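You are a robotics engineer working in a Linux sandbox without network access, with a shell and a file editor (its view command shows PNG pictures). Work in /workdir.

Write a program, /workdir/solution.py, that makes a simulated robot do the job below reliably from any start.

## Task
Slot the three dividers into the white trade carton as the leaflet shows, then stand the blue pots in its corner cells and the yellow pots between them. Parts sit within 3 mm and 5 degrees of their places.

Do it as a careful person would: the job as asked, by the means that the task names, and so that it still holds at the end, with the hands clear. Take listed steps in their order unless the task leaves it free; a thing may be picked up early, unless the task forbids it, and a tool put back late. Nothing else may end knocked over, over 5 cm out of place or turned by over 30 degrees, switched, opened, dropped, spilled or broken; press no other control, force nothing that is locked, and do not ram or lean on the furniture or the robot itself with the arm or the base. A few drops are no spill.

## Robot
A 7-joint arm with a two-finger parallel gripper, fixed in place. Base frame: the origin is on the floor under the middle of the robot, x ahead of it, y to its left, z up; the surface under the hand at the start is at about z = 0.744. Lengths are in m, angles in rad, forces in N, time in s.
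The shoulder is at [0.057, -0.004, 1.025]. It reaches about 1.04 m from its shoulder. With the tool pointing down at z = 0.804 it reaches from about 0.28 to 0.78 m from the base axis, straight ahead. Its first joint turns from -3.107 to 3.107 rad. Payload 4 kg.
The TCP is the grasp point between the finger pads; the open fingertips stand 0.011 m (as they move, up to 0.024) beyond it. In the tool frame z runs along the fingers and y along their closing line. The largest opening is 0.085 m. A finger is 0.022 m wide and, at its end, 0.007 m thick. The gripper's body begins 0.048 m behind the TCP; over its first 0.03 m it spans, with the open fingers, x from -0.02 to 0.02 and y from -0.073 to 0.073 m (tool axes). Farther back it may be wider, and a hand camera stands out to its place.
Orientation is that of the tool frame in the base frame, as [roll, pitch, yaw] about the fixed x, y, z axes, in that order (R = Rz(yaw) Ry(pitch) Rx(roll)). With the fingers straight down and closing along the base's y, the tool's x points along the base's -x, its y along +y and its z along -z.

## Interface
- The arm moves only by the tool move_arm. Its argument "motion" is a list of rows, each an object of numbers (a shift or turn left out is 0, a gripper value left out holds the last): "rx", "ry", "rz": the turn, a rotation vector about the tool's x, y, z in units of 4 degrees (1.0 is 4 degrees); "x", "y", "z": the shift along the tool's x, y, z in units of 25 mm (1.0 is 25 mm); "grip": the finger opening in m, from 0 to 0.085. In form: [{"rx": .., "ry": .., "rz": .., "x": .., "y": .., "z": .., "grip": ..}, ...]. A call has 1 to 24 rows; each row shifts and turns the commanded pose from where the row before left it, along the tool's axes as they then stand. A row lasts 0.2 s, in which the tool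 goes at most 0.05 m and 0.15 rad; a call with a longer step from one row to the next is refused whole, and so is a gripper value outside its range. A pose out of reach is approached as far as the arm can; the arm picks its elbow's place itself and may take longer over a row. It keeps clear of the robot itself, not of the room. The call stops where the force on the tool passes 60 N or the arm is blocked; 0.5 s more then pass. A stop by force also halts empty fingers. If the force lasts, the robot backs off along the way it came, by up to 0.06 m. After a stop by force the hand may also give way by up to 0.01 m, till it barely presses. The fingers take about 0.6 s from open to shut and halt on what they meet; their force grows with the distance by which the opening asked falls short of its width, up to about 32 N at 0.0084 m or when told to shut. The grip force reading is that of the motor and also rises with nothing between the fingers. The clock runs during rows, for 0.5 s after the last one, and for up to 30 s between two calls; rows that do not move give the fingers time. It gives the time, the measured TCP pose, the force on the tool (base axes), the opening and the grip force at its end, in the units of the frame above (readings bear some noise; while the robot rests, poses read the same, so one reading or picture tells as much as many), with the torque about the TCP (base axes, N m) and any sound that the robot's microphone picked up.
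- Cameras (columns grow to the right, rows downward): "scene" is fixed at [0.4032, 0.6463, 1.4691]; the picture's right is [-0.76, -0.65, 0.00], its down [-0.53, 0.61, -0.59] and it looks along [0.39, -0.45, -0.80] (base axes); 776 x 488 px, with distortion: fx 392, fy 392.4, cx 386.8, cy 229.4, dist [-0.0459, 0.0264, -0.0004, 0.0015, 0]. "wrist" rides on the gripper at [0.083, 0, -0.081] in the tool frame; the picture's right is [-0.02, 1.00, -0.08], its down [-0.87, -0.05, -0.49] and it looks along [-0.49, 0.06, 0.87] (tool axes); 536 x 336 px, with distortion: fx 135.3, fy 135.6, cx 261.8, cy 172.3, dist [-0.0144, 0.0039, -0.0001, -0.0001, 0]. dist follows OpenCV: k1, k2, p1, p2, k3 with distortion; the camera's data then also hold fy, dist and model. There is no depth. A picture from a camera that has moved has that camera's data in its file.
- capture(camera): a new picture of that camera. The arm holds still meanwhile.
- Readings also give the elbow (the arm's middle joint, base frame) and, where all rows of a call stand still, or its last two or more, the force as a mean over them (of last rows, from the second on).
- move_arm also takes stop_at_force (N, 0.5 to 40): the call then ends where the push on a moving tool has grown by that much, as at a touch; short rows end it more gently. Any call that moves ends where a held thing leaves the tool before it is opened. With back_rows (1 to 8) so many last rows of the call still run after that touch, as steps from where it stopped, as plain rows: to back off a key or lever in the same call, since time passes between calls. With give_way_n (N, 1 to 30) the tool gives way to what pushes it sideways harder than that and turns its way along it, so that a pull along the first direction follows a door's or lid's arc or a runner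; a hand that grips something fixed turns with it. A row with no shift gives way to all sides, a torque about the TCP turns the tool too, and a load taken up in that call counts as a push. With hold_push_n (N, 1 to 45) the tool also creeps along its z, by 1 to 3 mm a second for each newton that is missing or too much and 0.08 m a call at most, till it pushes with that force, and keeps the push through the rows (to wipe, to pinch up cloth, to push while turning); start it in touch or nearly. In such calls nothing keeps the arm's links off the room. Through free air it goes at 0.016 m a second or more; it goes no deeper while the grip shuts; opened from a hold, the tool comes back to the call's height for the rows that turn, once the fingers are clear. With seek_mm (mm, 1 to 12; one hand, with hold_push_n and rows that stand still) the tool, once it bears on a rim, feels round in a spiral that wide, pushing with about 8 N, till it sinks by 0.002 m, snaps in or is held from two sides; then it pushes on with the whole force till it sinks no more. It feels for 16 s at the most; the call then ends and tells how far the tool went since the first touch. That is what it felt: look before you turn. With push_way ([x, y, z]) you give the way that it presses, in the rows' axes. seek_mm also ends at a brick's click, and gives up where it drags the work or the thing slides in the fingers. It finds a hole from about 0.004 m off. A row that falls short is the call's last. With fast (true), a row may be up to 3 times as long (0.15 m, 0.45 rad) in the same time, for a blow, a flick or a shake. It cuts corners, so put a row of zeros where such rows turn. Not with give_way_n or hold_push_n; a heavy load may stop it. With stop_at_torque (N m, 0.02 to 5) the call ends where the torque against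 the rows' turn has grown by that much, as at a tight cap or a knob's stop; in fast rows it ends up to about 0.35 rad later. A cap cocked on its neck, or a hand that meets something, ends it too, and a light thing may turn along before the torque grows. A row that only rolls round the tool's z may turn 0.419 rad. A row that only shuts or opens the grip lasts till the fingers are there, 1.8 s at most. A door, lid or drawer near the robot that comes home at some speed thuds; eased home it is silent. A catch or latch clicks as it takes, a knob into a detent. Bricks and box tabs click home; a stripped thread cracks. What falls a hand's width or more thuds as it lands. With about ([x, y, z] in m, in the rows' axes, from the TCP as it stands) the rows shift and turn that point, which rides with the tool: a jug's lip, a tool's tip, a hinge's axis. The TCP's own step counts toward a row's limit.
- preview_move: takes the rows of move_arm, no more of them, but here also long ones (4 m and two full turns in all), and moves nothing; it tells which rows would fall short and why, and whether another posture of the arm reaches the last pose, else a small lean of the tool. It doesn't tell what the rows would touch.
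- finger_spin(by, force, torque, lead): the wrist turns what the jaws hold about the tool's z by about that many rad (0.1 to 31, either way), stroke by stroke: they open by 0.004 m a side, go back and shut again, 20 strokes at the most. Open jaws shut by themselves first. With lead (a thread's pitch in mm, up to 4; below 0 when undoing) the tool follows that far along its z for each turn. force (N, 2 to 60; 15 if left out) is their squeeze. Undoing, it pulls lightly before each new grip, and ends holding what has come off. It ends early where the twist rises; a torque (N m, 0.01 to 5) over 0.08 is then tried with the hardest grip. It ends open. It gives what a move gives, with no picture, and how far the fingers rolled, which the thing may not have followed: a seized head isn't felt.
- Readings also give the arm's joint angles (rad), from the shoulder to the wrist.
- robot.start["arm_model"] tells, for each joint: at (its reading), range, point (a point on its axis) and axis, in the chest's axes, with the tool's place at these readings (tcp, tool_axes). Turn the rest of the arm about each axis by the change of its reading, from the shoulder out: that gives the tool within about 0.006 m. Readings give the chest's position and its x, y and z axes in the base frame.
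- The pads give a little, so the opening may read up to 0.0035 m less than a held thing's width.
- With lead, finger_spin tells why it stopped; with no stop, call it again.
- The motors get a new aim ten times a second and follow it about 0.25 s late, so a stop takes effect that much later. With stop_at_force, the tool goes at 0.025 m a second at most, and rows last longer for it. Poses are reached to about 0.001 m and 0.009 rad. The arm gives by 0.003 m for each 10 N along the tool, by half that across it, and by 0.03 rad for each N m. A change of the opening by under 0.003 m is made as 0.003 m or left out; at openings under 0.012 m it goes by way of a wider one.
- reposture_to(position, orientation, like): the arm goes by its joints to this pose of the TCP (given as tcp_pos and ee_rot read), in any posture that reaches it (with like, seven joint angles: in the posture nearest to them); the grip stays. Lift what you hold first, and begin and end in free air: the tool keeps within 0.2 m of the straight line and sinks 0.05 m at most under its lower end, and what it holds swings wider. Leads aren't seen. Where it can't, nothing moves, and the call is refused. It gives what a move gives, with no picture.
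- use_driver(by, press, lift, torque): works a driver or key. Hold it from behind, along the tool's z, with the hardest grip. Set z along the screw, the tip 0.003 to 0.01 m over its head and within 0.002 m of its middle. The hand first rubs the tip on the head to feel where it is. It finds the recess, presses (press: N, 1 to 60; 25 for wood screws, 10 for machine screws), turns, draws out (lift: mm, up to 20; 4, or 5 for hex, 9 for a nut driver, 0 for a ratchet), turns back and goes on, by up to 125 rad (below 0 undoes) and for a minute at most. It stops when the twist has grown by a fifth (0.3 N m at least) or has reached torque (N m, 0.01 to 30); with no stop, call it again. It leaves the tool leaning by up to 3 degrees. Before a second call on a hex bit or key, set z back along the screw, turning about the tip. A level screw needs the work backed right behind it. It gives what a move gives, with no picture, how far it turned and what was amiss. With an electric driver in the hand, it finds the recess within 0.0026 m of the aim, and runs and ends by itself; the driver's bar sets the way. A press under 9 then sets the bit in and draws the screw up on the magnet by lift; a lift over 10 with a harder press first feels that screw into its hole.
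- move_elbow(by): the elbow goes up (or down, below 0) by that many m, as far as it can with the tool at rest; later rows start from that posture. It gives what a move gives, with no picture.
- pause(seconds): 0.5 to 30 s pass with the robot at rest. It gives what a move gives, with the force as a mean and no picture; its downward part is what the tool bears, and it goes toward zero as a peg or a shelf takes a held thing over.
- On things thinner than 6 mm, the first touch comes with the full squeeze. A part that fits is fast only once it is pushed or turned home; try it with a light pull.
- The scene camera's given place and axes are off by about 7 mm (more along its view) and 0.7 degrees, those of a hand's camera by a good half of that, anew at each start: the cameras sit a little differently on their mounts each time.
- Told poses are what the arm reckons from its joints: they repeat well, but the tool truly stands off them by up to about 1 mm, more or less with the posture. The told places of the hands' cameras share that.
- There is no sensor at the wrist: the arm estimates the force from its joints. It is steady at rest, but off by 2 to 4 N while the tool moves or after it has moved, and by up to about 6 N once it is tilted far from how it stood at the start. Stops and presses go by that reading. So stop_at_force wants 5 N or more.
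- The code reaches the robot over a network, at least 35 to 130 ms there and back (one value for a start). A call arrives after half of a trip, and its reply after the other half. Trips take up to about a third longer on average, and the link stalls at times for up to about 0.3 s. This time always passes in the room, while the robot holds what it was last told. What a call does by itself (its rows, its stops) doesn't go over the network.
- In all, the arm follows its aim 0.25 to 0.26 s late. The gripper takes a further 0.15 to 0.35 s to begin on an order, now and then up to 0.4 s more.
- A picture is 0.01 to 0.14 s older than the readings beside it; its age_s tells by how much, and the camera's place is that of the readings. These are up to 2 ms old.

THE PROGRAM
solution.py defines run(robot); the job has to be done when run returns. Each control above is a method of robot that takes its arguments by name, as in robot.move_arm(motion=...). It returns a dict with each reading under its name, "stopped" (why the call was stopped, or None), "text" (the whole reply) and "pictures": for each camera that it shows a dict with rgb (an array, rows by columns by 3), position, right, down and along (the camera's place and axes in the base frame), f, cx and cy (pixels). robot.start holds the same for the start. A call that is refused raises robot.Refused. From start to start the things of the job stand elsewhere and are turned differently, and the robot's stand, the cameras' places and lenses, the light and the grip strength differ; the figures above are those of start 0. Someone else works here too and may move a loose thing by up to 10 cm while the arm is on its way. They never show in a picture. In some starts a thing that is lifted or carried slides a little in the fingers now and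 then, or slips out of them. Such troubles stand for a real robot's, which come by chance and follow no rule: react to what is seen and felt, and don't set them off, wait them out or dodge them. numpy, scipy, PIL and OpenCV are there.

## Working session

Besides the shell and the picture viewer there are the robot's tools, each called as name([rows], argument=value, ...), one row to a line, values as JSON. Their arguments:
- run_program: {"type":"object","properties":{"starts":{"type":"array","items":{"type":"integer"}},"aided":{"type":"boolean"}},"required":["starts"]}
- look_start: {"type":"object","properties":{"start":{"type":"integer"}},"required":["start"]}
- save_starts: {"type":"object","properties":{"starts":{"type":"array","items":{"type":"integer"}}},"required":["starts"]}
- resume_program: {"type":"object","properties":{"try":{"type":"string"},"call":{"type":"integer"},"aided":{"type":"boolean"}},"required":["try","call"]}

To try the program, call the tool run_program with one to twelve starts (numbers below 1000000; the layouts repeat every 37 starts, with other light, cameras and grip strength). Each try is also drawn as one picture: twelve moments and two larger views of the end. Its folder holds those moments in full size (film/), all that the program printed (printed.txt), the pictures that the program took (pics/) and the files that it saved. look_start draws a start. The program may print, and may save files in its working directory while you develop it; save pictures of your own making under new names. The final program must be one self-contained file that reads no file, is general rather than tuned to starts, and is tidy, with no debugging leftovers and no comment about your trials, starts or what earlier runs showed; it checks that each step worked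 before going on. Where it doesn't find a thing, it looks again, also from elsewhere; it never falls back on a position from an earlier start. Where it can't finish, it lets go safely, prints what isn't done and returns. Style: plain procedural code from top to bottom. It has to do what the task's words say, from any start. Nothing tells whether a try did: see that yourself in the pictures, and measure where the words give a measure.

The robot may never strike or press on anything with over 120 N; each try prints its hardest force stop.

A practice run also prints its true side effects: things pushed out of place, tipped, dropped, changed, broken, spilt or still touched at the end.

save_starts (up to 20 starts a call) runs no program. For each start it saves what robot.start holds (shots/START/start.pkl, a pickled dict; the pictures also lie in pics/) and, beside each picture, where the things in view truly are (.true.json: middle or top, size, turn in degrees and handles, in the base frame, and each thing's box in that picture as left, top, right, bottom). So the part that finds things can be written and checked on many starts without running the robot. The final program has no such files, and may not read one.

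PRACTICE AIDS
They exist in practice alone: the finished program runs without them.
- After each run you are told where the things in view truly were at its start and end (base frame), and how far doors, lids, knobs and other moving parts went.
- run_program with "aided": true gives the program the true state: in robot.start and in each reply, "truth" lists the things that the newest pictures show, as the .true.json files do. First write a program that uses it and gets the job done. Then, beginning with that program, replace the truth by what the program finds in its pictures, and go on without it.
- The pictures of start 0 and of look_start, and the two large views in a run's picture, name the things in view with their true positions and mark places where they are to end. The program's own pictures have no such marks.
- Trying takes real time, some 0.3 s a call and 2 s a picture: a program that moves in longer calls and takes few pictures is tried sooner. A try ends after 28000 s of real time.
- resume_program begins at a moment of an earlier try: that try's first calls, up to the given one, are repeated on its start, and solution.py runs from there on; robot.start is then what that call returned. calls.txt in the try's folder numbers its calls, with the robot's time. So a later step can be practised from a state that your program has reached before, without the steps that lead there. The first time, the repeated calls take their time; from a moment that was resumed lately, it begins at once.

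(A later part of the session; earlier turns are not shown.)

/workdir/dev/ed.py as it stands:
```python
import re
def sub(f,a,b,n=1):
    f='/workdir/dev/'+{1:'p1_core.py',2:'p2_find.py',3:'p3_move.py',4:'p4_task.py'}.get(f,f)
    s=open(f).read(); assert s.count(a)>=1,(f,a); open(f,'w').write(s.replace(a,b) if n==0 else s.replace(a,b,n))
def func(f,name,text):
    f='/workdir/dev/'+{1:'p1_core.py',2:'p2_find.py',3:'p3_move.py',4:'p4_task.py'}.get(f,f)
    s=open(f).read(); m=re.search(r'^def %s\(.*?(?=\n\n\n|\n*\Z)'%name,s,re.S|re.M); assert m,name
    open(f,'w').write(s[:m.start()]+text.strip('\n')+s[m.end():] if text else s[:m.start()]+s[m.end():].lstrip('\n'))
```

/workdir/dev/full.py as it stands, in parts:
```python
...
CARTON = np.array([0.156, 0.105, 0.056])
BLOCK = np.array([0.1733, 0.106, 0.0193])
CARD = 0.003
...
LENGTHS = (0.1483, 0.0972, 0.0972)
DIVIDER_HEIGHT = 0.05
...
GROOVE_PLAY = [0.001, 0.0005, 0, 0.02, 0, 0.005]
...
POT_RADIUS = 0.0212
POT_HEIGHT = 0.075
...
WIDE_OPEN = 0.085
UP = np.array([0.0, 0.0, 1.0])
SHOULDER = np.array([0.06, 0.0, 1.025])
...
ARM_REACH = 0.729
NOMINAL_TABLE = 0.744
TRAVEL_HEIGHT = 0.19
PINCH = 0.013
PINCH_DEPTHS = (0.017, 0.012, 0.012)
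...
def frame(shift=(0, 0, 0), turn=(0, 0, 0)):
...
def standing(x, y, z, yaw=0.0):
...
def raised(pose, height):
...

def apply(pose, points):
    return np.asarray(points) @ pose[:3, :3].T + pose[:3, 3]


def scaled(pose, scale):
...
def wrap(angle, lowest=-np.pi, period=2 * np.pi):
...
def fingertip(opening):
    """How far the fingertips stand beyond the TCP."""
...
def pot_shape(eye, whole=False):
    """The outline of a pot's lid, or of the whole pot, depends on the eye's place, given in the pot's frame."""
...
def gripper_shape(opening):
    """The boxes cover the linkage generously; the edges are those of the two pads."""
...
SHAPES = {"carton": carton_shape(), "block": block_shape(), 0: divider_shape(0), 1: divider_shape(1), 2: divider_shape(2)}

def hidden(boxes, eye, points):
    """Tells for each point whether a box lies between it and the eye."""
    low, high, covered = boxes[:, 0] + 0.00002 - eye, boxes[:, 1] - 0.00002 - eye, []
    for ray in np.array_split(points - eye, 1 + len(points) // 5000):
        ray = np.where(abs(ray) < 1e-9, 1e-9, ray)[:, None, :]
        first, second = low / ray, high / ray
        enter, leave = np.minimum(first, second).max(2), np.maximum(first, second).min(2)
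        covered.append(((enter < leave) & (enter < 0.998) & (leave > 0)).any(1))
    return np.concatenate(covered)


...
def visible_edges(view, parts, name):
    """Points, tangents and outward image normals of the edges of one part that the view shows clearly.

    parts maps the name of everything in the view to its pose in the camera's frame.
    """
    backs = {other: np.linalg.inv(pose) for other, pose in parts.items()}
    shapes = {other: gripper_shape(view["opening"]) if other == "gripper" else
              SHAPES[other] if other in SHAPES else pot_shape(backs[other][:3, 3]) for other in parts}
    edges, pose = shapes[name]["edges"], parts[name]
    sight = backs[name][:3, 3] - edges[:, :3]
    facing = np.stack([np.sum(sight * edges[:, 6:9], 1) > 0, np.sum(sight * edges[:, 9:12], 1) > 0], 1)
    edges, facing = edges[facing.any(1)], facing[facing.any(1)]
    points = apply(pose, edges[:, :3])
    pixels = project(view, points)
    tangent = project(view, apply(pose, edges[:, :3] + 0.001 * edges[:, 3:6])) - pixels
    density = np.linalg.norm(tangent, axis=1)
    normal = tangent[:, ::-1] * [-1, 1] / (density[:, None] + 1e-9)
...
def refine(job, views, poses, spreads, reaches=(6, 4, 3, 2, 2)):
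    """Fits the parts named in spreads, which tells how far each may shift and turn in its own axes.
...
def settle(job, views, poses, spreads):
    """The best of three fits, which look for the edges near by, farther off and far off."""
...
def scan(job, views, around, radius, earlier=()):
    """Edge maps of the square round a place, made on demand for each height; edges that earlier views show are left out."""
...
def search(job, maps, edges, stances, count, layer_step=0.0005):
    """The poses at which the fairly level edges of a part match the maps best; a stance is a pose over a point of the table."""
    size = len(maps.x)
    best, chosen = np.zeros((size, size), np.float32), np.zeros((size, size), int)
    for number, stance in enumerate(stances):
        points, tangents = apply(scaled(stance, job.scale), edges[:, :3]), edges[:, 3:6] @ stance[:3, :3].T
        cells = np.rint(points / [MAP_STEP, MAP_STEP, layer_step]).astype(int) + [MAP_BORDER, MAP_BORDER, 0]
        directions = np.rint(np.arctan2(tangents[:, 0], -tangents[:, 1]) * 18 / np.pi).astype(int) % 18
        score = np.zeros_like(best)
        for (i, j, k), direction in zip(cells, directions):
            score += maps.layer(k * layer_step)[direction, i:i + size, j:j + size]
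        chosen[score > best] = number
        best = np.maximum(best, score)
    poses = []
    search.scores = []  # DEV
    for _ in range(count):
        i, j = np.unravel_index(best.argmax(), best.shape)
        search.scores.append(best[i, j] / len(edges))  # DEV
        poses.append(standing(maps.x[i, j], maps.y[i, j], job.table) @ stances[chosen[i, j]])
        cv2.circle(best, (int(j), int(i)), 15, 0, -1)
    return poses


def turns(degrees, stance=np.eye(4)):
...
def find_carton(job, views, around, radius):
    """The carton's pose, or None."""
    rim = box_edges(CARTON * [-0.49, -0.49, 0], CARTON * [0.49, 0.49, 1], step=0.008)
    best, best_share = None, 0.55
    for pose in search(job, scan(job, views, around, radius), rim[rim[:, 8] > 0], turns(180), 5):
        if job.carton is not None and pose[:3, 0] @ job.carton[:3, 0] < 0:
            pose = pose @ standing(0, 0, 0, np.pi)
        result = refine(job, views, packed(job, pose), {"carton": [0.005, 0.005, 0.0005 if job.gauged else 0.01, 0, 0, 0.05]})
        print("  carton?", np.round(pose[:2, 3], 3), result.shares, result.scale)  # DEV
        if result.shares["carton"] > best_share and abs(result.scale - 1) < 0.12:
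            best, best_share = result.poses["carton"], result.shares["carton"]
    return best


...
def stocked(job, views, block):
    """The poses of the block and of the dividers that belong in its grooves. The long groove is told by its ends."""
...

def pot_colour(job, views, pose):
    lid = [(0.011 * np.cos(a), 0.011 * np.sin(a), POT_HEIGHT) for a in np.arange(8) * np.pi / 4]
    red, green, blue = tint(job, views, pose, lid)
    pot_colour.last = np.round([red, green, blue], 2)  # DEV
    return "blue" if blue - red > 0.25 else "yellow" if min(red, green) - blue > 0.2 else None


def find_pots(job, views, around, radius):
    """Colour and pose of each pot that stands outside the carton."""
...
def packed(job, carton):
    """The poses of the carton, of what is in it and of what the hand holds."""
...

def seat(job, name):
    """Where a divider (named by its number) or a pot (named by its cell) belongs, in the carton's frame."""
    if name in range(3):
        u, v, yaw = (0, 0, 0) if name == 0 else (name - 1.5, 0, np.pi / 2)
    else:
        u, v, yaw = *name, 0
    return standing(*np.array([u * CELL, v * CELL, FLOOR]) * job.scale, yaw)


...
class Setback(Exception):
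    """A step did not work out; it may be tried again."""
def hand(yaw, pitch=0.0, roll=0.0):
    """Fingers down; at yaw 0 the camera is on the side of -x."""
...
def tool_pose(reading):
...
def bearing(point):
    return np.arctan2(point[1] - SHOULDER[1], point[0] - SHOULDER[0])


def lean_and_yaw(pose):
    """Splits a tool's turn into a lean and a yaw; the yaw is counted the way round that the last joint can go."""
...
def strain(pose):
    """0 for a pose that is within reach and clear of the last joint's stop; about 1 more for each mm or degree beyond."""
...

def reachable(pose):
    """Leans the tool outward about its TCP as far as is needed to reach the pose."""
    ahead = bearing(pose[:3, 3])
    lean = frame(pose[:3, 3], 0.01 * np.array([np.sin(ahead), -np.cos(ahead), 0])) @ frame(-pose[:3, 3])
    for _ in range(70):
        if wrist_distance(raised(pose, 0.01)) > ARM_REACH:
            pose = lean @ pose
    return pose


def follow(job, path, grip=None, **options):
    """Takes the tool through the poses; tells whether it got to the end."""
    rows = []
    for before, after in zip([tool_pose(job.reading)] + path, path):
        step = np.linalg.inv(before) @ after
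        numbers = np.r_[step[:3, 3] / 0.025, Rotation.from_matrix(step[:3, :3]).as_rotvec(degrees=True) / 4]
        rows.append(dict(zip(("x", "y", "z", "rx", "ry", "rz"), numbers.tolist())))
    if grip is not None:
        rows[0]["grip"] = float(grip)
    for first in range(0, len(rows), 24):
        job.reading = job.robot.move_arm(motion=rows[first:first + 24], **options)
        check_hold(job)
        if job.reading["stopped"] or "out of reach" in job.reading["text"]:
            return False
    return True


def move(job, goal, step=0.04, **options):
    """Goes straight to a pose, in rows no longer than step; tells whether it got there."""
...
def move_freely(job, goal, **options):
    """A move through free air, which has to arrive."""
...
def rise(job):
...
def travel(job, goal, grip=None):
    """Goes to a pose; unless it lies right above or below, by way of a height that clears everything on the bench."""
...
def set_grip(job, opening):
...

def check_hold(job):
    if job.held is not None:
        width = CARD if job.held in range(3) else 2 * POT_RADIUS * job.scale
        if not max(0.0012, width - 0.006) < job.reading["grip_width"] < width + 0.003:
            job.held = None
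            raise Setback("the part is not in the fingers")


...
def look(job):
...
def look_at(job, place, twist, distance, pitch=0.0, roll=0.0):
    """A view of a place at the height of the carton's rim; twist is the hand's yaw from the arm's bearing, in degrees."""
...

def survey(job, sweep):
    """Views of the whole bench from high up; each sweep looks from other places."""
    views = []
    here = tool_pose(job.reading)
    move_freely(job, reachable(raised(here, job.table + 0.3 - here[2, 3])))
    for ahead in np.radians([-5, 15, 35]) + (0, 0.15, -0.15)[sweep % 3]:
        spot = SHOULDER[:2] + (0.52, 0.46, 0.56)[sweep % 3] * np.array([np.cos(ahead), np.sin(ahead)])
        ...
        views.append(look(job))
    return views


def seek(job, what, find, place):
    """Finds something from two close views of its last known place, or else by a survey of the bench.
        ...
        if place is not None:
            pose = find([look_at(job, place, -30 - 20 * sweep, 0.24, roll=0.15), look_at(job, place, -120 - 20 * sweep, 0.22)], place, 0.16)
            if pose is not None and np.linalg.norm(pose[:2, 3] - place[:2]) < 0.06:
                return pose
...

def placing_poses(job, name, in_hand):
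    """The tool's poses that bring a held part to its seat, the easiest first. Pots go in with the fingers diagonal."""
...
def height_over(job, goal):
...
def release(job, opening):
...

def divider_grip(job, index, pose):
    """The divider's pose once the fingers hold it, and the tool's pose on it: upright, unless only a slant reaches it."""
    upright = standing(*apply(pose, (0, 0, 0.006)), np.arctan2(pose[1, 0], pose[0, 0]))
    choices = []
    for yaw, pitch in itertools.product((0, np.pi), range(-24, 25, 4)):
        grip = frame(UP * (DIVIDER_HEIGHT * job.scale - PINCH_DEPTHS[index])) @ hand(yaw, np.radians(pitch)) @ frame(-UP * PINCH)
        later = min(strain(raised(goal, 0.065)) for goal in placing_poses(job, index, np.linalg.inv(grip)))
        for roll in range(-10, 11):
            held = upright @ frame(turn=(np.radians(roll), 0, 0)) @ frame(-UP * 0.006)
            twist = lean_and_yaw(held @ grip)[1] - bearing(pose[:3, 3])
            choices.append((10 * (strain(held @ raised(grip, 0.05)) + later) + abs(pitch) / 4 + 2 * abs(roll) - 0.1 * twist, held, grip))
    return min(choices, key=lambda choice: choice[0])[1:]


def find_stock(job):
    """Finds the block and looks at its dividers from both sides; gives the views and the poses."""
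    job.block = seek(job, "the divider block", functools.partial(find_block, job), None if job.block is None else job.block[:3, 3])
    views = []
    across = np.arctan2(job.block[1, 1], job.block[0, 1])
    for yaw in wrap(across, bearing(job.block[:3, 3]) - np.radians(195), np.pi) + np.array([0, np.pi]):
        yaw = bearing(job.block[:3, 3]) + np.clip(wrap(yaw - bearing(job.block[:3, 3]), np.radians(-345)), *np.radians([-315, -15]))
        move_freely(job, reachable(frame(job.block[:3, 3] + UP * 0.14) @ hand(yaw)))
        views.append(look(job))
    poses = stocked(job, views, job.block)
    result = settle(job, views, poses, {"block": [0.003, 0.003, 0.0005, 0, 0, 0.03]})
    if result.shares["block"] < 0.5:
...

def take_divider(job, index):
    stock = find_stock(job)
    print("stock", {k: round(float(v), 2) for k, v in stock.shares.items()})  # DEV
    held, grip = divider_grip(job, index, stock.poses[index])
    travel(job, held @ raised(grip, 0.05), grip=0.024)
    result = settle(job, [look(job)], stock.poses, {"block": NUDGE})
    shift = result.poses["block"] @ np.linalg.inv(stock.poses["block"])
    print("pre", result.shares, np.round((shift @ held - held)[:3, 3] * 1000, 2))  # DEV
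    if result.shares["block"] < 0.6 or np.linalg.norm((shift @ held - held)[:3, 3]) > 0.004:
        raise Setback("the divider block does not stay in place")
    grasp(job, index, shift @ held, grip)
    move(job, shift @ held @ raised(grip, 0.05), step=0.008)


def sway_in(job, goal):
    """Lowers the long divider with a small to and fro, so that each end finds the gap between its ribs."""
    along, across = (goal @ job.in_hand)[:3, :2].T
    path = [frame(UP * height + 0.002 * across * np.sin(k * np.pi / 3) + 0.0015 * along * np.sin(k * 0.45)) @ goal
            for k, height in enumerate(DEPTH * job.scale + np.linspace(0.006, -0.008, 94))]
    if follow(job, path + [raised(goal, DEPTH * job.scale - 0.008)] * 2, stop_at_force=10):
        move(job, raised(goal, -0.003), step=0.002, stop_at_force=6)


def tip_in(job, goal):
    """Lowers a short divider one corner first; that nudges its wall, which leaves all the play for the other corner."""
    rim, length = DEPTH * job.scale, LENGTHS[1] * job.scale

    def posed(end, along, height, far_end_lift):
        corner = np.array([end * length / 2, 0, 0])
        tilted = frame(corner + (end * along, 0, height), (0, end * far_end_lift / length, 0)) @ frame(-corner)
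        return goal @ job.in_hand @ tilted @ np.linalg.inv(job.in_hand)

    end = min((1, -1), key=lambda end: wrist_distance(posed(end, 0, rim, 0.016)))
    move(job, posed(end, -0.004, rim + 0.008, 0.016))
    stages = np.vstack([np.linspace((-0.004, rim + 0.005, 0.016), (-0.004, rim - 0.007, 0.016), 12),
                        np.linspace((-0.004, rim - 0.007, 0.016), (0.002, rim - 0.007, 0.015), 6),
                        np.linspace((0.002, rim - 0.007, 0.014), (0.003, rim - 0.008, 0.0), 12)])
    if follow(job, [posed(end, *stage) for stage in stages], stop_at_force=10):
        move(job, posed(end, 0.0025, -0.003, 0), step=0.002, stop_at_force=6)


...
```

View /workdir/dev/c.png

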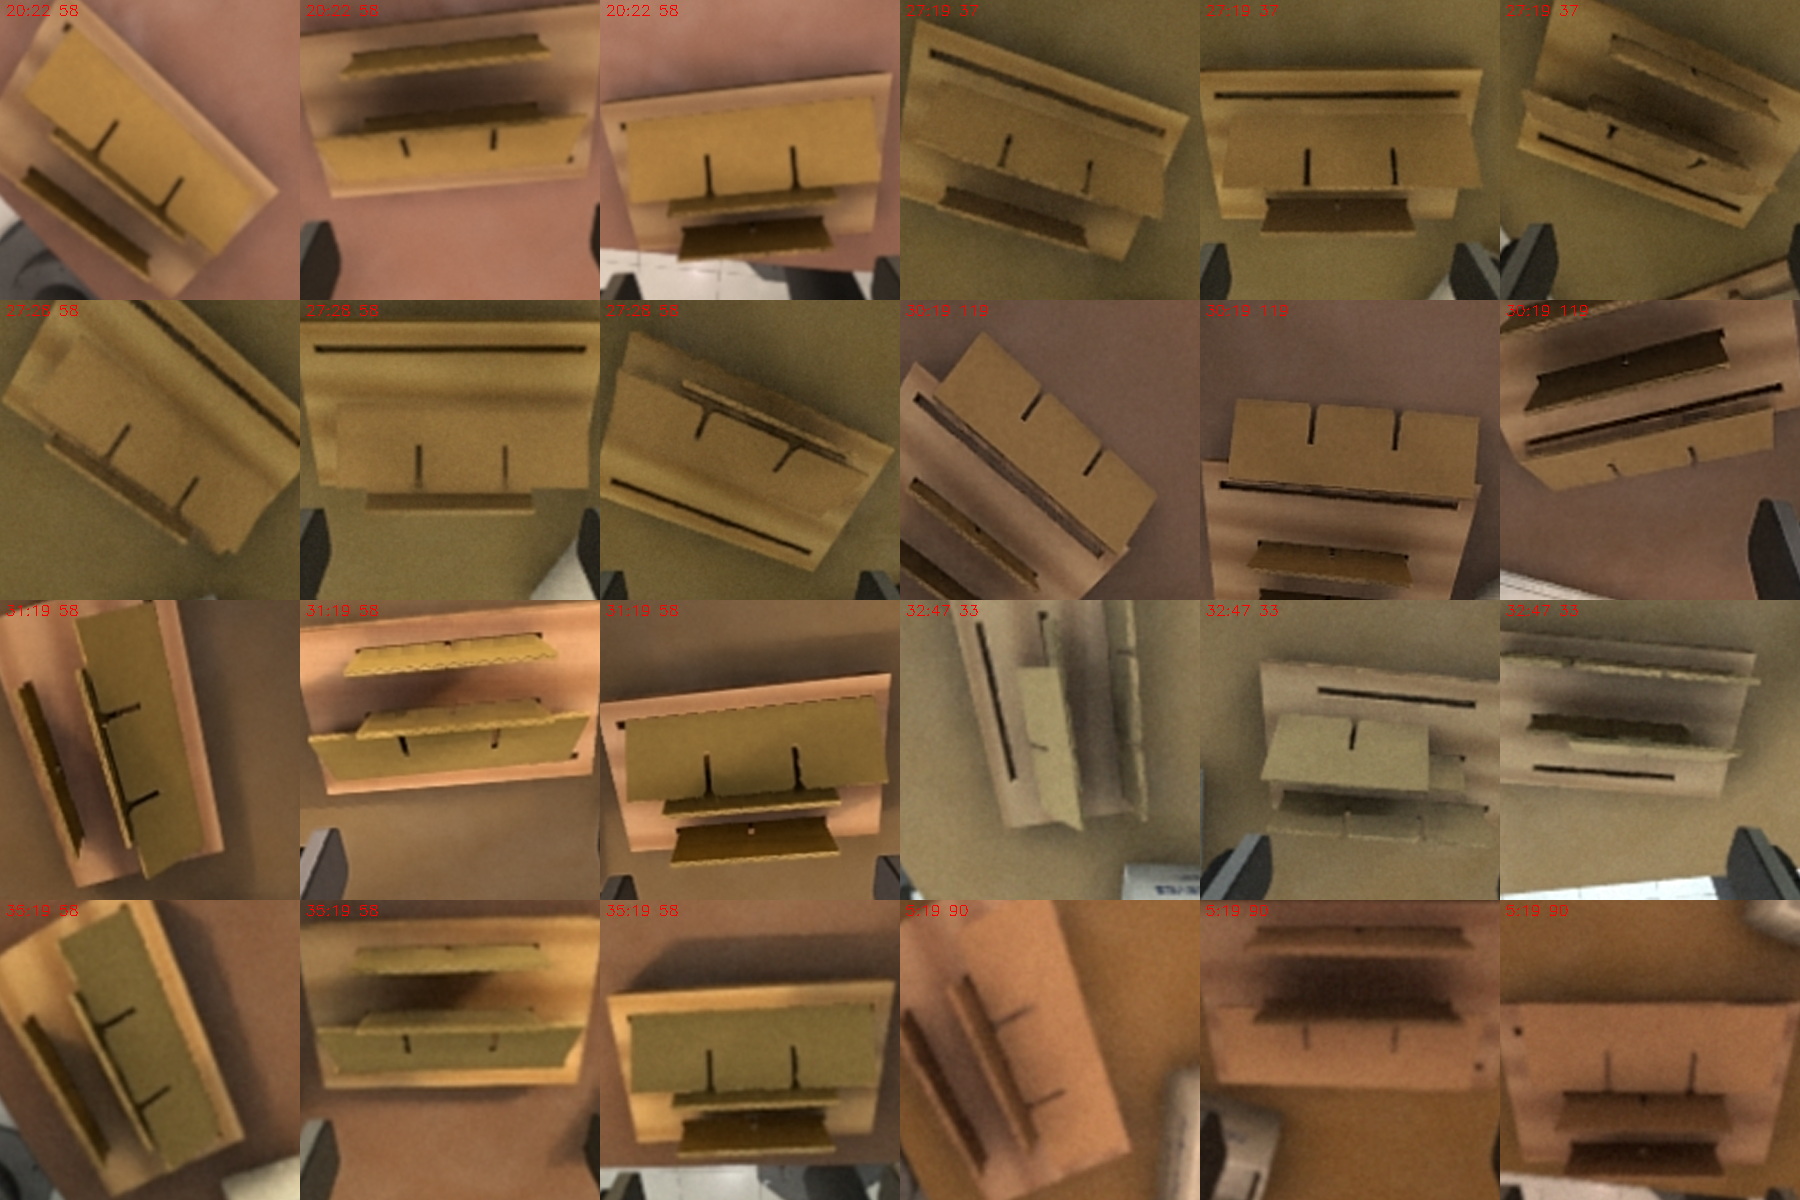

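View /workdir/start0/pics/000_scene.png

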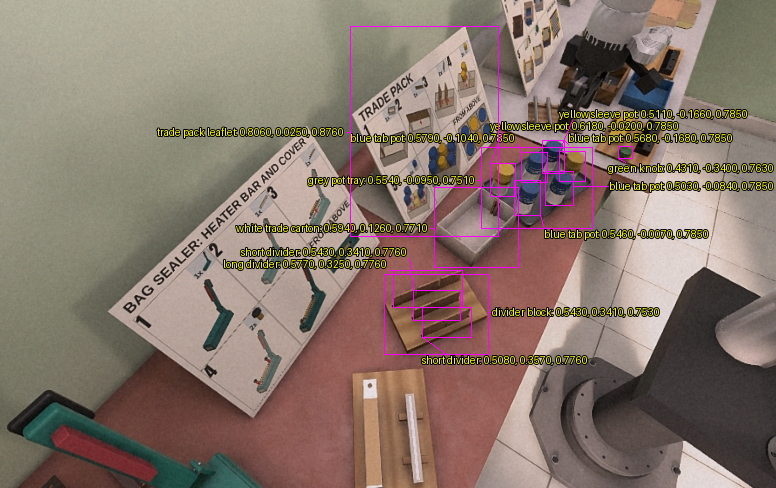

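```bash
cd /workdir; grep -a -E "^NOTE|^gauge" runs/013_start22/printed.txt | sed -E "s/'name': '[a-z ]*', //; s/'box[^]]*\]//" | cut -c1-330; grep -a -h "^track" runs/012_*/printed.txt | grep -E "[ ][012]: " | sed -E 's/.*, ([012]): ([0-9.]+).*/\1 \2/' | sort | awk '{a[$1]=a[$1]" "$2} END{for(k in a) print k, a[k]}'
```

```text
gauge {'carton': np.float64(0.804144276234925), 'gripper': np.float64(0.8268041237113402)} 0.9927108800757275 [0.58567488 0.05476443 0.7363252 ]
NOTE dropped [{'centre': [0.695, 0.162, 0.739], 'size': [0.147, 0.003, 0.05], 'yaw': 96.0, 'tilt': 90, 'foot_top_z': [0.738, 0.741]}] 0.0848 0.1 [2.2, 1.3, -0.7] [0.162, 1.157, -0.447, 0.344, 0.349, 1.838, 1.36]
NOTE above [{'centre': [0.695, 0.162, 0.739], 'size': [0.147, 0.003, 0.05], 'yaw': 96.0, 'tilt': 90, 'foot_top_z': [0.738, 0.741]}] 0.062 0.0 [0.3, 2.0, 1.8] [0.239, 1.073, -0.03, 0.92, 0.033, 1.148, -1.735]
NOTE touch -0.0009980913871312502
NOTE pinched [{'centre': [0.696, 0.162, 0.739], 'size': [0.147, 0.003, 0.05], 'yaw': 96.0, 'tilt': 90, 'foot_top_z': [0.738, 0.741]}] 0.0496 17.0 [-1.0, 2.4, 0.4] [0.236, 1.11, -0.026, 0.935, 0.024, 1.1, -1.73]
NOTE lifted [{'centre': [0.696, 0.163, 0.788], 'size': [0.147, 0.003, 0.05], 'yaw': 96.0, 'tilt': 90, 'foot_top_z': [0.787, 0.79]}] 0.0496 17.6 [1.3, 0.0, -1.6] [0.237, 1.049, -0.024, 0.906, 0.021, 1.189, -1.721]
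NOTE laid [{'centre': [0.511, -0.29, 0.817], 'size': [0.147, 0.003, 0.05], 'yaw': 120.0, 'tilt': 90, 'foot_top_z': [0.816, 0.819]}] 0.062 0.1 [2.6, 0.9, -0.8] [-0.635, 0.689, -0.101, 1.419, 0.073, 1.035, -0.532]
NOTE {'stopped': None, 'text': 'every row is in reach', 'every row is in reach': '', 'truth': [{'centre': [0.587, 0.054, 0.765], 'size': [0.155, 0.104, 0.055], 'yaw': -97.0, 'tilt': 0, 'foot_top_z': [0.738, 0.793]}, {'name': 'long divider', 'centre': [0.511, -0.29, 0.817], 'size': [0.147, 0.003, 0.05], 'yaw': 120.0, 'tilt': 90, 
NOTE {'stopped': None, 'text': 'every row is in reach', 'every row is in reach': '', 'truth': [{'centre': [0.587, 0.054, 0.765], 'size': [0.155, 0.104, 0.055], 'yaw': -97.0, 'tilt': 0, 'foot_top_z': [0.738, 0.793]}, {'name': 'long divider', 'centre': [0.511, -0.29, 0.817], 'size': [0.147, 0.003, 0.05], 'yaw': 120.0, 'tilt': 90, 
NOTE before [{'centre': [0.511, -0.29, 0.817], 'size': [0.147, 0.003, 0.05], 'yaw': 120.0, 'tilt': 90, 'foot_top_z': [0.816, 0.819]}] 0.0659 0.1 [1.4, -0.5, 1.9] [-1.614, 0.988, -0.665, 1.717, -0.66, 0.82, 0.632]
NOTE in [{'centre': [0.511, -0.29, 0.817], 'size': [0.147, 0.003, 0.05], 'yaw': 120.0, 'tilt': 90, 'foot_top_z': [0.816, 0.819]}] 0.0659 0.1 [1.3, -3.0, 1.8] [-1.552, 1.052, -0.707, 1.738, -0.677, 0.686, 0.651]
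NOTE shut [{'centre': [0.525, -0.282, 0.826], 'size': [0.147, 0.003, 0.05], 'yaw': 120.0, 'tilt': 118, 'foot_top_z': [0.813, 0.839]}] 0.0032 38.8 [2.3, -2.8, 3.7] [-1.557, 1.056, -0.71, 1.738, -0.679, 0.688, 0.654]
NOTE up [{'centre': [0.524, -0.283, 0.862], 'size': [0.147, 0.003, 0.05], 'yaw': 120.0, 'tilt': 122, 'foot_top_z': [0.847, 0.876]}] 0.0028 38.6 [1.8, -0.6, 0.1] [-1.552, 0.963, -0.707, 1.733, -0.682, 0.747, 0.578]
NOTE [1.73721791e-04 1.14976688e-05 4.03104166e-02]
NOTE upright [{'centre': [0.496, -0.299, 0.885], 'size': [0.147, 0.003, 0.05], 'yaw': 120.0, 'tilt': 179, 'foot_top_z': [0.86, 0.911]}] 0.0028 38.7 [2.1, 1.1, 1.1] [-0.639, 0.618, -0.052, 1.393, 0.03, 1.129, -0.469]
0  0.44 0.45 0.68 0.75 0.75 0.76 0.77 0.77 0.82 0.84 0.88
1  0.54 0.69 0.69 0.71 0.73 0.73 0.74 0.75 0.76 0.77 0.78 0.79 0.8 0.83 0.83 0.83 0.84 0.84 0.85 0.86 0.88 0.9
2  0.5 0.59 0.6 0.64 0.65 0.65 0.67 0.68 0.69 0.71 0.72 0.73 0.75 0.75 0.77 0.8 0.81 0.82 0.83 0.83 0.83 0.87
```

```bash
cd /workdir; cp -r dev dev_014; cd dev; python - <<'E'
from ed import *
# ---- core
sub(1,'''def apply(pose, points):''','''def backed(tool, distance):
    return tool @ frame(-UP * distance)


def leaned(pose, angle, height=0.0):
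    """Turns a part about a line along its x axis, at a height over its origin."""
    return pose @ frame(UP * height, (angle, 0, 0)) @ frame(-UP * height)


def heading(direction):
    return np.arctan2(direction[1], direction[0])


def apply(pose, points):''')
sub(1,'''NOMINAL_TABLE =''','''CAMERA_AND_WRIST = np.array([[(0.02, -0.035, -0.13), (0.11, 0.035, -0.06)], [(-0.048, -0.048, -0.36), (0.048, 0.048, -0.08)]])
NOMINAL_TABLE =''')
sub(1,'''NUDGE =''','''TUMBLE = [0.004, 0.004, 0.004, 0.15, 0.06, 0.06]
NUDGE =''')
sub(1,'''def hidden(boxes''','''def shape_of(name, eye=UP):
    return SHAPES[name] if name in SHAPES else pot_shape(eye, whole=name == "fallen pot")


def gap(boxes, points):
    """The least distance of the points from the boxes; below 0 where one lies inside."""
    return np.maximum(boxes[:, 0] - points[:, None], points[:, None] - boxes[:, 1]).max(2).min()


def hidden(boxes''')
sub(1,'''    shapes = {other: gripper_shape(view["opening"]) if other == "gripper" else
              SHAPES[other] if other in SHAPES else pot_shape(backs[other][:3, 3]) for other in parts}
''','''    shapes = {other: gripper_shape(view["opening"]) if other == "gripper" else shape_of(other, backs[other][:3, 3]) for other in parts}
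''')
# ---- find
sub(2,'''def pot_colour(job''','''def find_stray(job, views, index):
    """The pose of a divider that has left the fingers: where it last stood, or where the views show new edges of its shape."""
    outline = SHAPES[index]["edges"]
    outline = outline[(outline[:, 1] > 0) & (outline[:, 4] == 0)][::2]
    maps, guesses = scan(job, views, job.astray[index], 0.15, job.stock_views), []
    for lean, floor in itertools.product(np.radians(range(0, 121, 15)), (0, BLOCK[2], CARTON[2])):
        stances = [leaned(frame(turn=(0, pitch, 0)), lean) @ frame(-UP * DIVIDER_HEIGHT / 2) for pitch in (0, -0.12, 0.12)]
        lift = floor + CARD / 2 + DIVIDER_HEIGHT / 2 * abs(np.cos(lean))
        guesses += search(job, maps, outline, sum((turns(360, raised(stance, lift)) for stance in stances), []), 2, 0.004)
    results = []
    for _, guess in [(0, job.stock[index])] + sorted(guesses, key=lambda guess: -guess[0])[:16]:
        result = refine(job, views, {**scenery(job), index: guess}, {index: TUMBLE}, (4, 3, 3, 2, 2))
        earlier = refine(job, job.stock_views, result.poses, {index: [0] * 6}, (2,)).shares[index] if results else 0.3
        results.append((result.shares[index] - earlier / 2, result.poses[index]))
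        print("  stray?", round(_, 2), np.round(apply(np.linalg.inv(job.stock["block"]) @ result.poses[index], UP * 0.025) * 1000), round(np.degrees(np.arccos(result.poses[index][2, 2]))), round(result.shares[index], 2), round(earlier, 2))  # DEV
    return max(results, key=lambda result: result[0])[1]


def pot_colour(job''')
sub(2,'''    poses = []
    search.scores = []  # DEV
    for _ in range(count):
        i, j = np.unravel_index(best.argmax(), best.shape)
        search.scores.append(best[i, j] / len(edges))  # DEV
        poses.append(standing(maps.x[i, j], maps.y[i, j], job.table) @ stances[chosen[i, j]])
        cv2.circle(best, (int(j), int(i)), 15, 0, -1)
    return poses''','''    found = []
    for _ in range(count):
        i, j = np.unravel_index(best.argmax(), best.shape)
        found.append((best[i, j] / len(edges), standing(maps.x[i, j], maps.y[i, j], job.table) @ stances[chosen[i, j]]))
        cv2.circle(best, (int(j), int(i)), 15, 0, -1)
    return found''')
sub(2,'''"""The poses at which the fairly level edges of a part match the maps best; a stance is a pose over a point of the table."""''','''"""Scores and poses of the best matches of a part's edges with the maps; a stance is a pose over a point of the table."""''')
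sub(2,"for pose in search(","for _, pose in search(",0)
sub(2,'''def seat(job''','''def scenery(job, without=None):
    """The poses of the block, the carton and their contents."""
    return {name: pose for name, pose in {**job.stock, **packed(job, job.carton)}.items() if name != without}


def seat(job''')
# ---- move
sub(3,"    return np.arctan2(point[1] - SHOULDER[1], point[0] - SHOULDER[0])","    return heading(point[:2] - SHOULDER[:2])")
sub(3,'''def reachable(pose):''','''def clearance(job, tool, opening, poses):
    """How far the hand stays from the table and from the parts."""
    boxes = np.vstack([gripper_shape(opening)["boxes"], CAMERA_AND_WRIST])
    corners = apply(tool, [corner for box in boxes for corner in itertools.product(*box.T)])
    gaps = [corners[:, 2].min() - job.table]
    for name, pose in poses.items():
        shape, pose = shape_of(name), scaled(pose, job.scale)
        gaps += [gap(boxes, apply(np.linalg.inv(tool) @ pose, shape["edges"][:, :3])), gap(shape["boxes"], apply(np.linalg.inv(pose), corners))]
    return min(gaps)


def hardship(job, tool, opening, poses):
    """0 for a pose of the hand that is within reach and well clear of everything; over 10 where it won't do."""
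    return 10 * strain(raised(tool, 0.02)) + 2000 * max(0.0, 0.004 - clearance(job, tool, opening, poses))


def reachable(pose):''')
func(3,'check_hold','''
def check_hold(job):
    if job.held is not None and not job.span[0] < job.reading["grip_width"] < job.span[1]:
        job.astray[job.held] = (job.taken_from[:3, 3] + job.reading["tcp_pos"]) / 2
        job.held = None
        raise Setback("the part is not in the fingers")
''')
sub(3,'''def survey(job''','''def look_across(job, place, across):
    """Two low views of a place from opposite sides, along the heading across."""
    views, ahead = [], bearing(place)
    for twist in wrap(across - ahead, np.radians(-195), np.pi) + np.array([0, np.pi]):
        twist = np.clip(wrap(twist, np.radians(-345)), *np.radians([-315, -15]))
        move_freely(job, reachable(frame((*place[:2], job.table + 0.14)) @ hand(ahead + twist)))
        views.append(look(job))
    return views


def survey(job''')
sub(3,'''            pose = find([look_at(job, place, -30 - 20 * sweep, 0.24, roll=0.15), look_at(job, place, -120 - 20 * sweep, 0.22)], place, 0.16)
''','''            job.close_views = [look_at(job, place, -30 - 20 * sweep, 0.24, roll=0.15), look_at(job, place, -120 - 20 * sweep, 0.22)]
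            pose = find(job.close_views, place, 0.16)
''')
# ---- task
func(4,'grasp','''
def take_hold(job, name, pose, grip, width, opening=0.0):
    """Shuts the fingers on a part of that width; grip is the tool's pose in the part's frame."""
    set_grip(job, opening)
    along, _, height = apply(np.linalg.inv(pose), job.reading["tcp_pos"]) - grip[:3, 3]
    job.held, job.in_hand, job.taken_from = name, np.linalg.inv(frame((along, 0, height)) @ grip), pose
    job.span = max(opening + 0.0012, width - 0.006), width + 0.003
    check_hold(job)


def grasp(job, name, pose, grip, lead_in=()):
    """Brings the open fingers round a part, by way of the poses in lead_in, and shuts them."""
    path = [*lead_in, pose @ grip]
    move(job, backed(path[0], 0.034))
    if not move(job, backed(path[0], 0.004), step=0.004, stop_at_force=7):
        move(job, backed(path[0], 0.04))
        raise Setback("the fingers do not get round the part")
    follow(job, path)
    take_hold(job, name, pose, grip, CARD if name in range(3) else 2 * POT_RADIUS * job.scale)
''')
func(4,'divider_grip','''
def divider_grip(job, index, pose):
    """The divider's pose once the fingers hold it, and the tool's pose on it: upright, unless only a slant reaches it."""
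    choices = []
    for yaw, pitch in itertools.product((0, np.pi), range(-24, 25, 4)):
        upright = raised(standing(*apply(pose, UP * 0.006), heading(pose[:3, 0]) + yaw), -0.006)
        grip = backed(frame(UP * (DIVIDER_HEIGHT * job.scale - PINCH_DEPTHS[index])) @ hand(0, np.radians(pitch)), PINCH)
        later = min(strain(raised(goal, 0.065)) for goal in placing_poses(job, index, np.linalg.inv(grip)))
        for roll in range(-10, 11):
            held = leaned(upright, np.radians(roll), 0.006)
            twist = lean_and_yaw(held @ grip)[1] - bearing(pose[:3, 3])
            choices.append((10 * (strain(held @ raised(grip, 0.05)) + later) + abs(pitch) / 4 + 2 * abs(roll) - 0.1 * twist, held, grip))
    return cheapest(choices)[1:]
''')
sub(4,'''def placing_poses''','''def cheapest(choices):
    return min(choices, key=lambda choice: choice[0], default=None)


def placing_poses''')
sub(4,"return min(choices, key=lambda choice: choice[0])[1:]","return cheapest(choices)[1:]")
func(4,'find_stock','''
def find_stock(job):
    """Finds the block and looks at its dividers from both sides."""
    block = seek(job, "the divider block", functools.partial(find_block, job), job.stock["block"][:3, 3] if job.stock else None)
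    views = look_across(job, block[:3, 3], heading(block[:3, 1]))
    result = settle(job, views, stocked(job, views, block), {"block": [0.003, 0.003, 0.0005, 0, 0, 0.03]})
    job.stock, job.stock_views = stocked(job, views, result.poses["block"]), job.close_views + views
    if result.shares["block"] < 0.5:
        raise Setback("the divider block does not stay in place")
    job.stock = refine(job, views, job.stock, {index: GROOVE_PLAY for index in range(3) if index in job.stock}, (4, 3, 2, 2)).poses
''')
func(4,'take_divider','''
def take_divider(job, index):
    find_stock(job)
    held, grip = divider_grip(job, index, job.stock[index])
    travel(job, backed(held @ grip, 0.05), grip=0.024)
    result = settle(job, [look(job)], job.stock, {"block": NUDGE})
    shift = result.poses["block"] @ np.linalg.inv(job.stock["block"])
    print("pre", result.shares, np.round((shift @ held - held)[:3, 3] * 1000, 2))  # DEV
    if result.shares["block"] < 0.55 or np.linalg.norm((shift @ held - held)[:3, 3]) > 0.004:
        raise Setback("the divider block does not stay in place")
    grasp(job, index, shift @ held, grip)
    job.end_doubt = 0.0007
    move(job, shift @ held @ raised(grip, 0.05), step=0.008)


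def regrip(job):
    """Stands the held divider on the block, beside the long groove, and takes it anew by its middle."""
    index = job.held
    held, grip = divider_grip(job, index, job.stock["block"] @ frame(np.array([0, 0.028, BLOCK[2]]) * job.scale))
    goal = reachable(held @ np.linalg.inv(job.in_hand))
    travel(job, raised(goal, 0.06))
    move(job, reachable(raised(goal, 0.03)))
    if move(job, raised(goal, -0.012), step=0.002, stop_at_force=6):
        raise Setback("the block is not under the divider")
    print("NOTE regrip", height_over(job, goal))  # DEV
    job.held, job.stock[index], job.astray[index] = None, held, held[:3, 3]
    set_grip(job, 0.012)
    move(job, held @ grip, step=0.004)
    take_hold(job, index, held, grip, CARD)
    job.end_doubt = 0.003
    move(job, held @ raised(grip, 0.05), step=0.008)


def locate_stray(job, index):
    """Looks again from where the block was seen before the divider got away, then closely at the divider."""
    rise(job)
    views = []
    for earlier in job.stock_views:
        move_freely(job, earlier["tool"], grip=WIDE_OPEN)
        views.append(look(job))
    shift = settle(job, views, scenery(job, index), {"block": NUDGE}).poses["block"] @ np.linalg.inv(job.stock["block"])
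    job.stock = {name: shift @ pose for name, pose in job.stock.items()}
    pose = find_stray(job, views, index)
    views += look_across(job, apply(pose, UP * DIVIDER_HEIGHT / 2), heading(pose[:3, 0]) + 1.2)
    guesses = [leaned(pose, flip + lean, DIVIDER_HEIGHT / 2 * job.scale) for flip in (0, np.pi) for lean in np.linspace(-0.3, 0.3, 5)]
    results = [refine(job, views, {**scenery(job), index: guess}, {index: TUMBLE}, (4, 3, 2, 2)) for guess in guesses if guess[2, 2] > -0.7]
    best = max(results, key=lambda result: result.shares[index])
    print("NOTE stray", [round(float(r.shares[index]), 2) for r in results], np.round(apply(best.poses[index], UP * 0.025 * job.scale), 4), round(np.degrees(np.arccos(best.poses[index][2, 2]))))  # DEV
    if best.shares[index] < 0.5:
        raise Setback("the divider is not to be seen")
    job.stock[index], job.astray[index] = best.poses[index], best.poses[index][:3, 3]


def fork_grips(job, index):
    """Ways to straddle a divider's top edge, swing it up about its foot and grip it: cost, index, held pose, grip, opening, path."""
    choices, others = [], scenery(job, index)
    half, height = LENGTHS[index] / 2 * job.scale, DIVIDER_HEIGHT * job.scale
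    alongs, depths = half * np.array([0, -0.5, 0.5, -0.9, 0.9, -1, 1]), ((0.011, 0.018), (0.003, 0.003))
    for yaw, roll, pitch, along, depth in itertools.product((0, np.pi), range(-45, 46, 15), (0, -16, 16), alongs, depths):
        pose = job.stock[index] @ standing(0, 0, 0, yaw)
        swing = np.radians(roll) - np.arctan2(pose[2, 1], pose[2, 2])
        if abs(swing) < 1.1:
            held, opening = leaned(pose, swing), 0.022 + 2 * depth[0] * abs(np.sin(swing))
            grip = backed(frame((along, 0, height - depth[1])) @ hand(0, np.radians(pitch)), fingertip(0) - 0.006)
            points = [apply(leaned(pose, f * swing), (along, 0, height - np.interp(f, (0, 1), depth))) for f in np.linspace(0, 1, 13)]
            path = [frame(point - points[-1]) @ held @ grip for point in points]
            trouble = max(hardship(job, tool, opening, others) for tool in path[::6])
            cost = trouble + 8 * swing ** 2 + abs(roll) / 8 + abs(pitch) / 8 + 8 * abs(along) / half - 500 * depth[1]
            choices += [(cost, index, held, grip, opening, path)] if trouble < 10 else []
    return choices


def lay_on_pot(job, index):
    """Takes a divider that lies flat by its edges and lays it on a pot's lid, with its top edge standing free."""
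    def find(views, around, radius):
        return max((pose for _, pose in find_pots(job, views, around, radius)), key=lambda pose: pose[:3, 3] @ (-0.5, 0.87, 0), default=None)

    height, pose = DIVIDER_HEIGHT * job.scale, job.stock[index]
    opening, middle = height + 0.012, apply(pose, UP * height / 2)
    tools = [backed(frame(middle) @ hand(heading(pose[:3, 0]) + yaw, pitch), fingertip(opening) - CARD / 2)
             for pitch in (0, -0.15, 0.15, -0.3, 0.3) for yaw in (0, np.pi)]
    trouble, tool = cheapest((hardship(job, raised(tool, 0.009), opening, scenery(job, index)), tool) for tool in tools)
    if trouble > 10 or abs(pose[2, 2]) > 0.25:
        drag_clear(job, index)
        raise Setback("there is no room for the fingers round the divider")
    lid = apply(seek(job, "a pot", find, None), UP * POT_HEIGHT * job.scale)
    travel(job, raised(tool, 0.05), grip=opening)
    move(job, raised(tool, 0.02))
    move(job, raised(tool, -0.008), step=0.002, stop_at_force=6)
    move(job, raised(tool_pose(job.reading), 0.0035))
    flat = leaned(standing(*middle, heading(pose[:3, 2]) + np.pi / 2), np.pi / 2) @ frame(-UP * height / 2)
    take_hold(job, index, flat, np.linalg.inv(flat) @ raised(tool, 0.0035), height, height - 0.004)
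    laid = leaned(standing(*lid, bearing(lid) + np.radians(210)), np.pi / 2) @ frame((0, CARD / 2, 0.012 - height / 2))
    goal = min((laid @ np.linalg.inv(job.in_hand)), )
    travel(job, raised(goal, 0.03))
    move(job, raised(goal, 0.001), step=0.003, stop_at_force=6)
    job.stock[index], job.astray[index] = laid, lid
    release(job, opening)
''')
E
```

```text
(no output)
```

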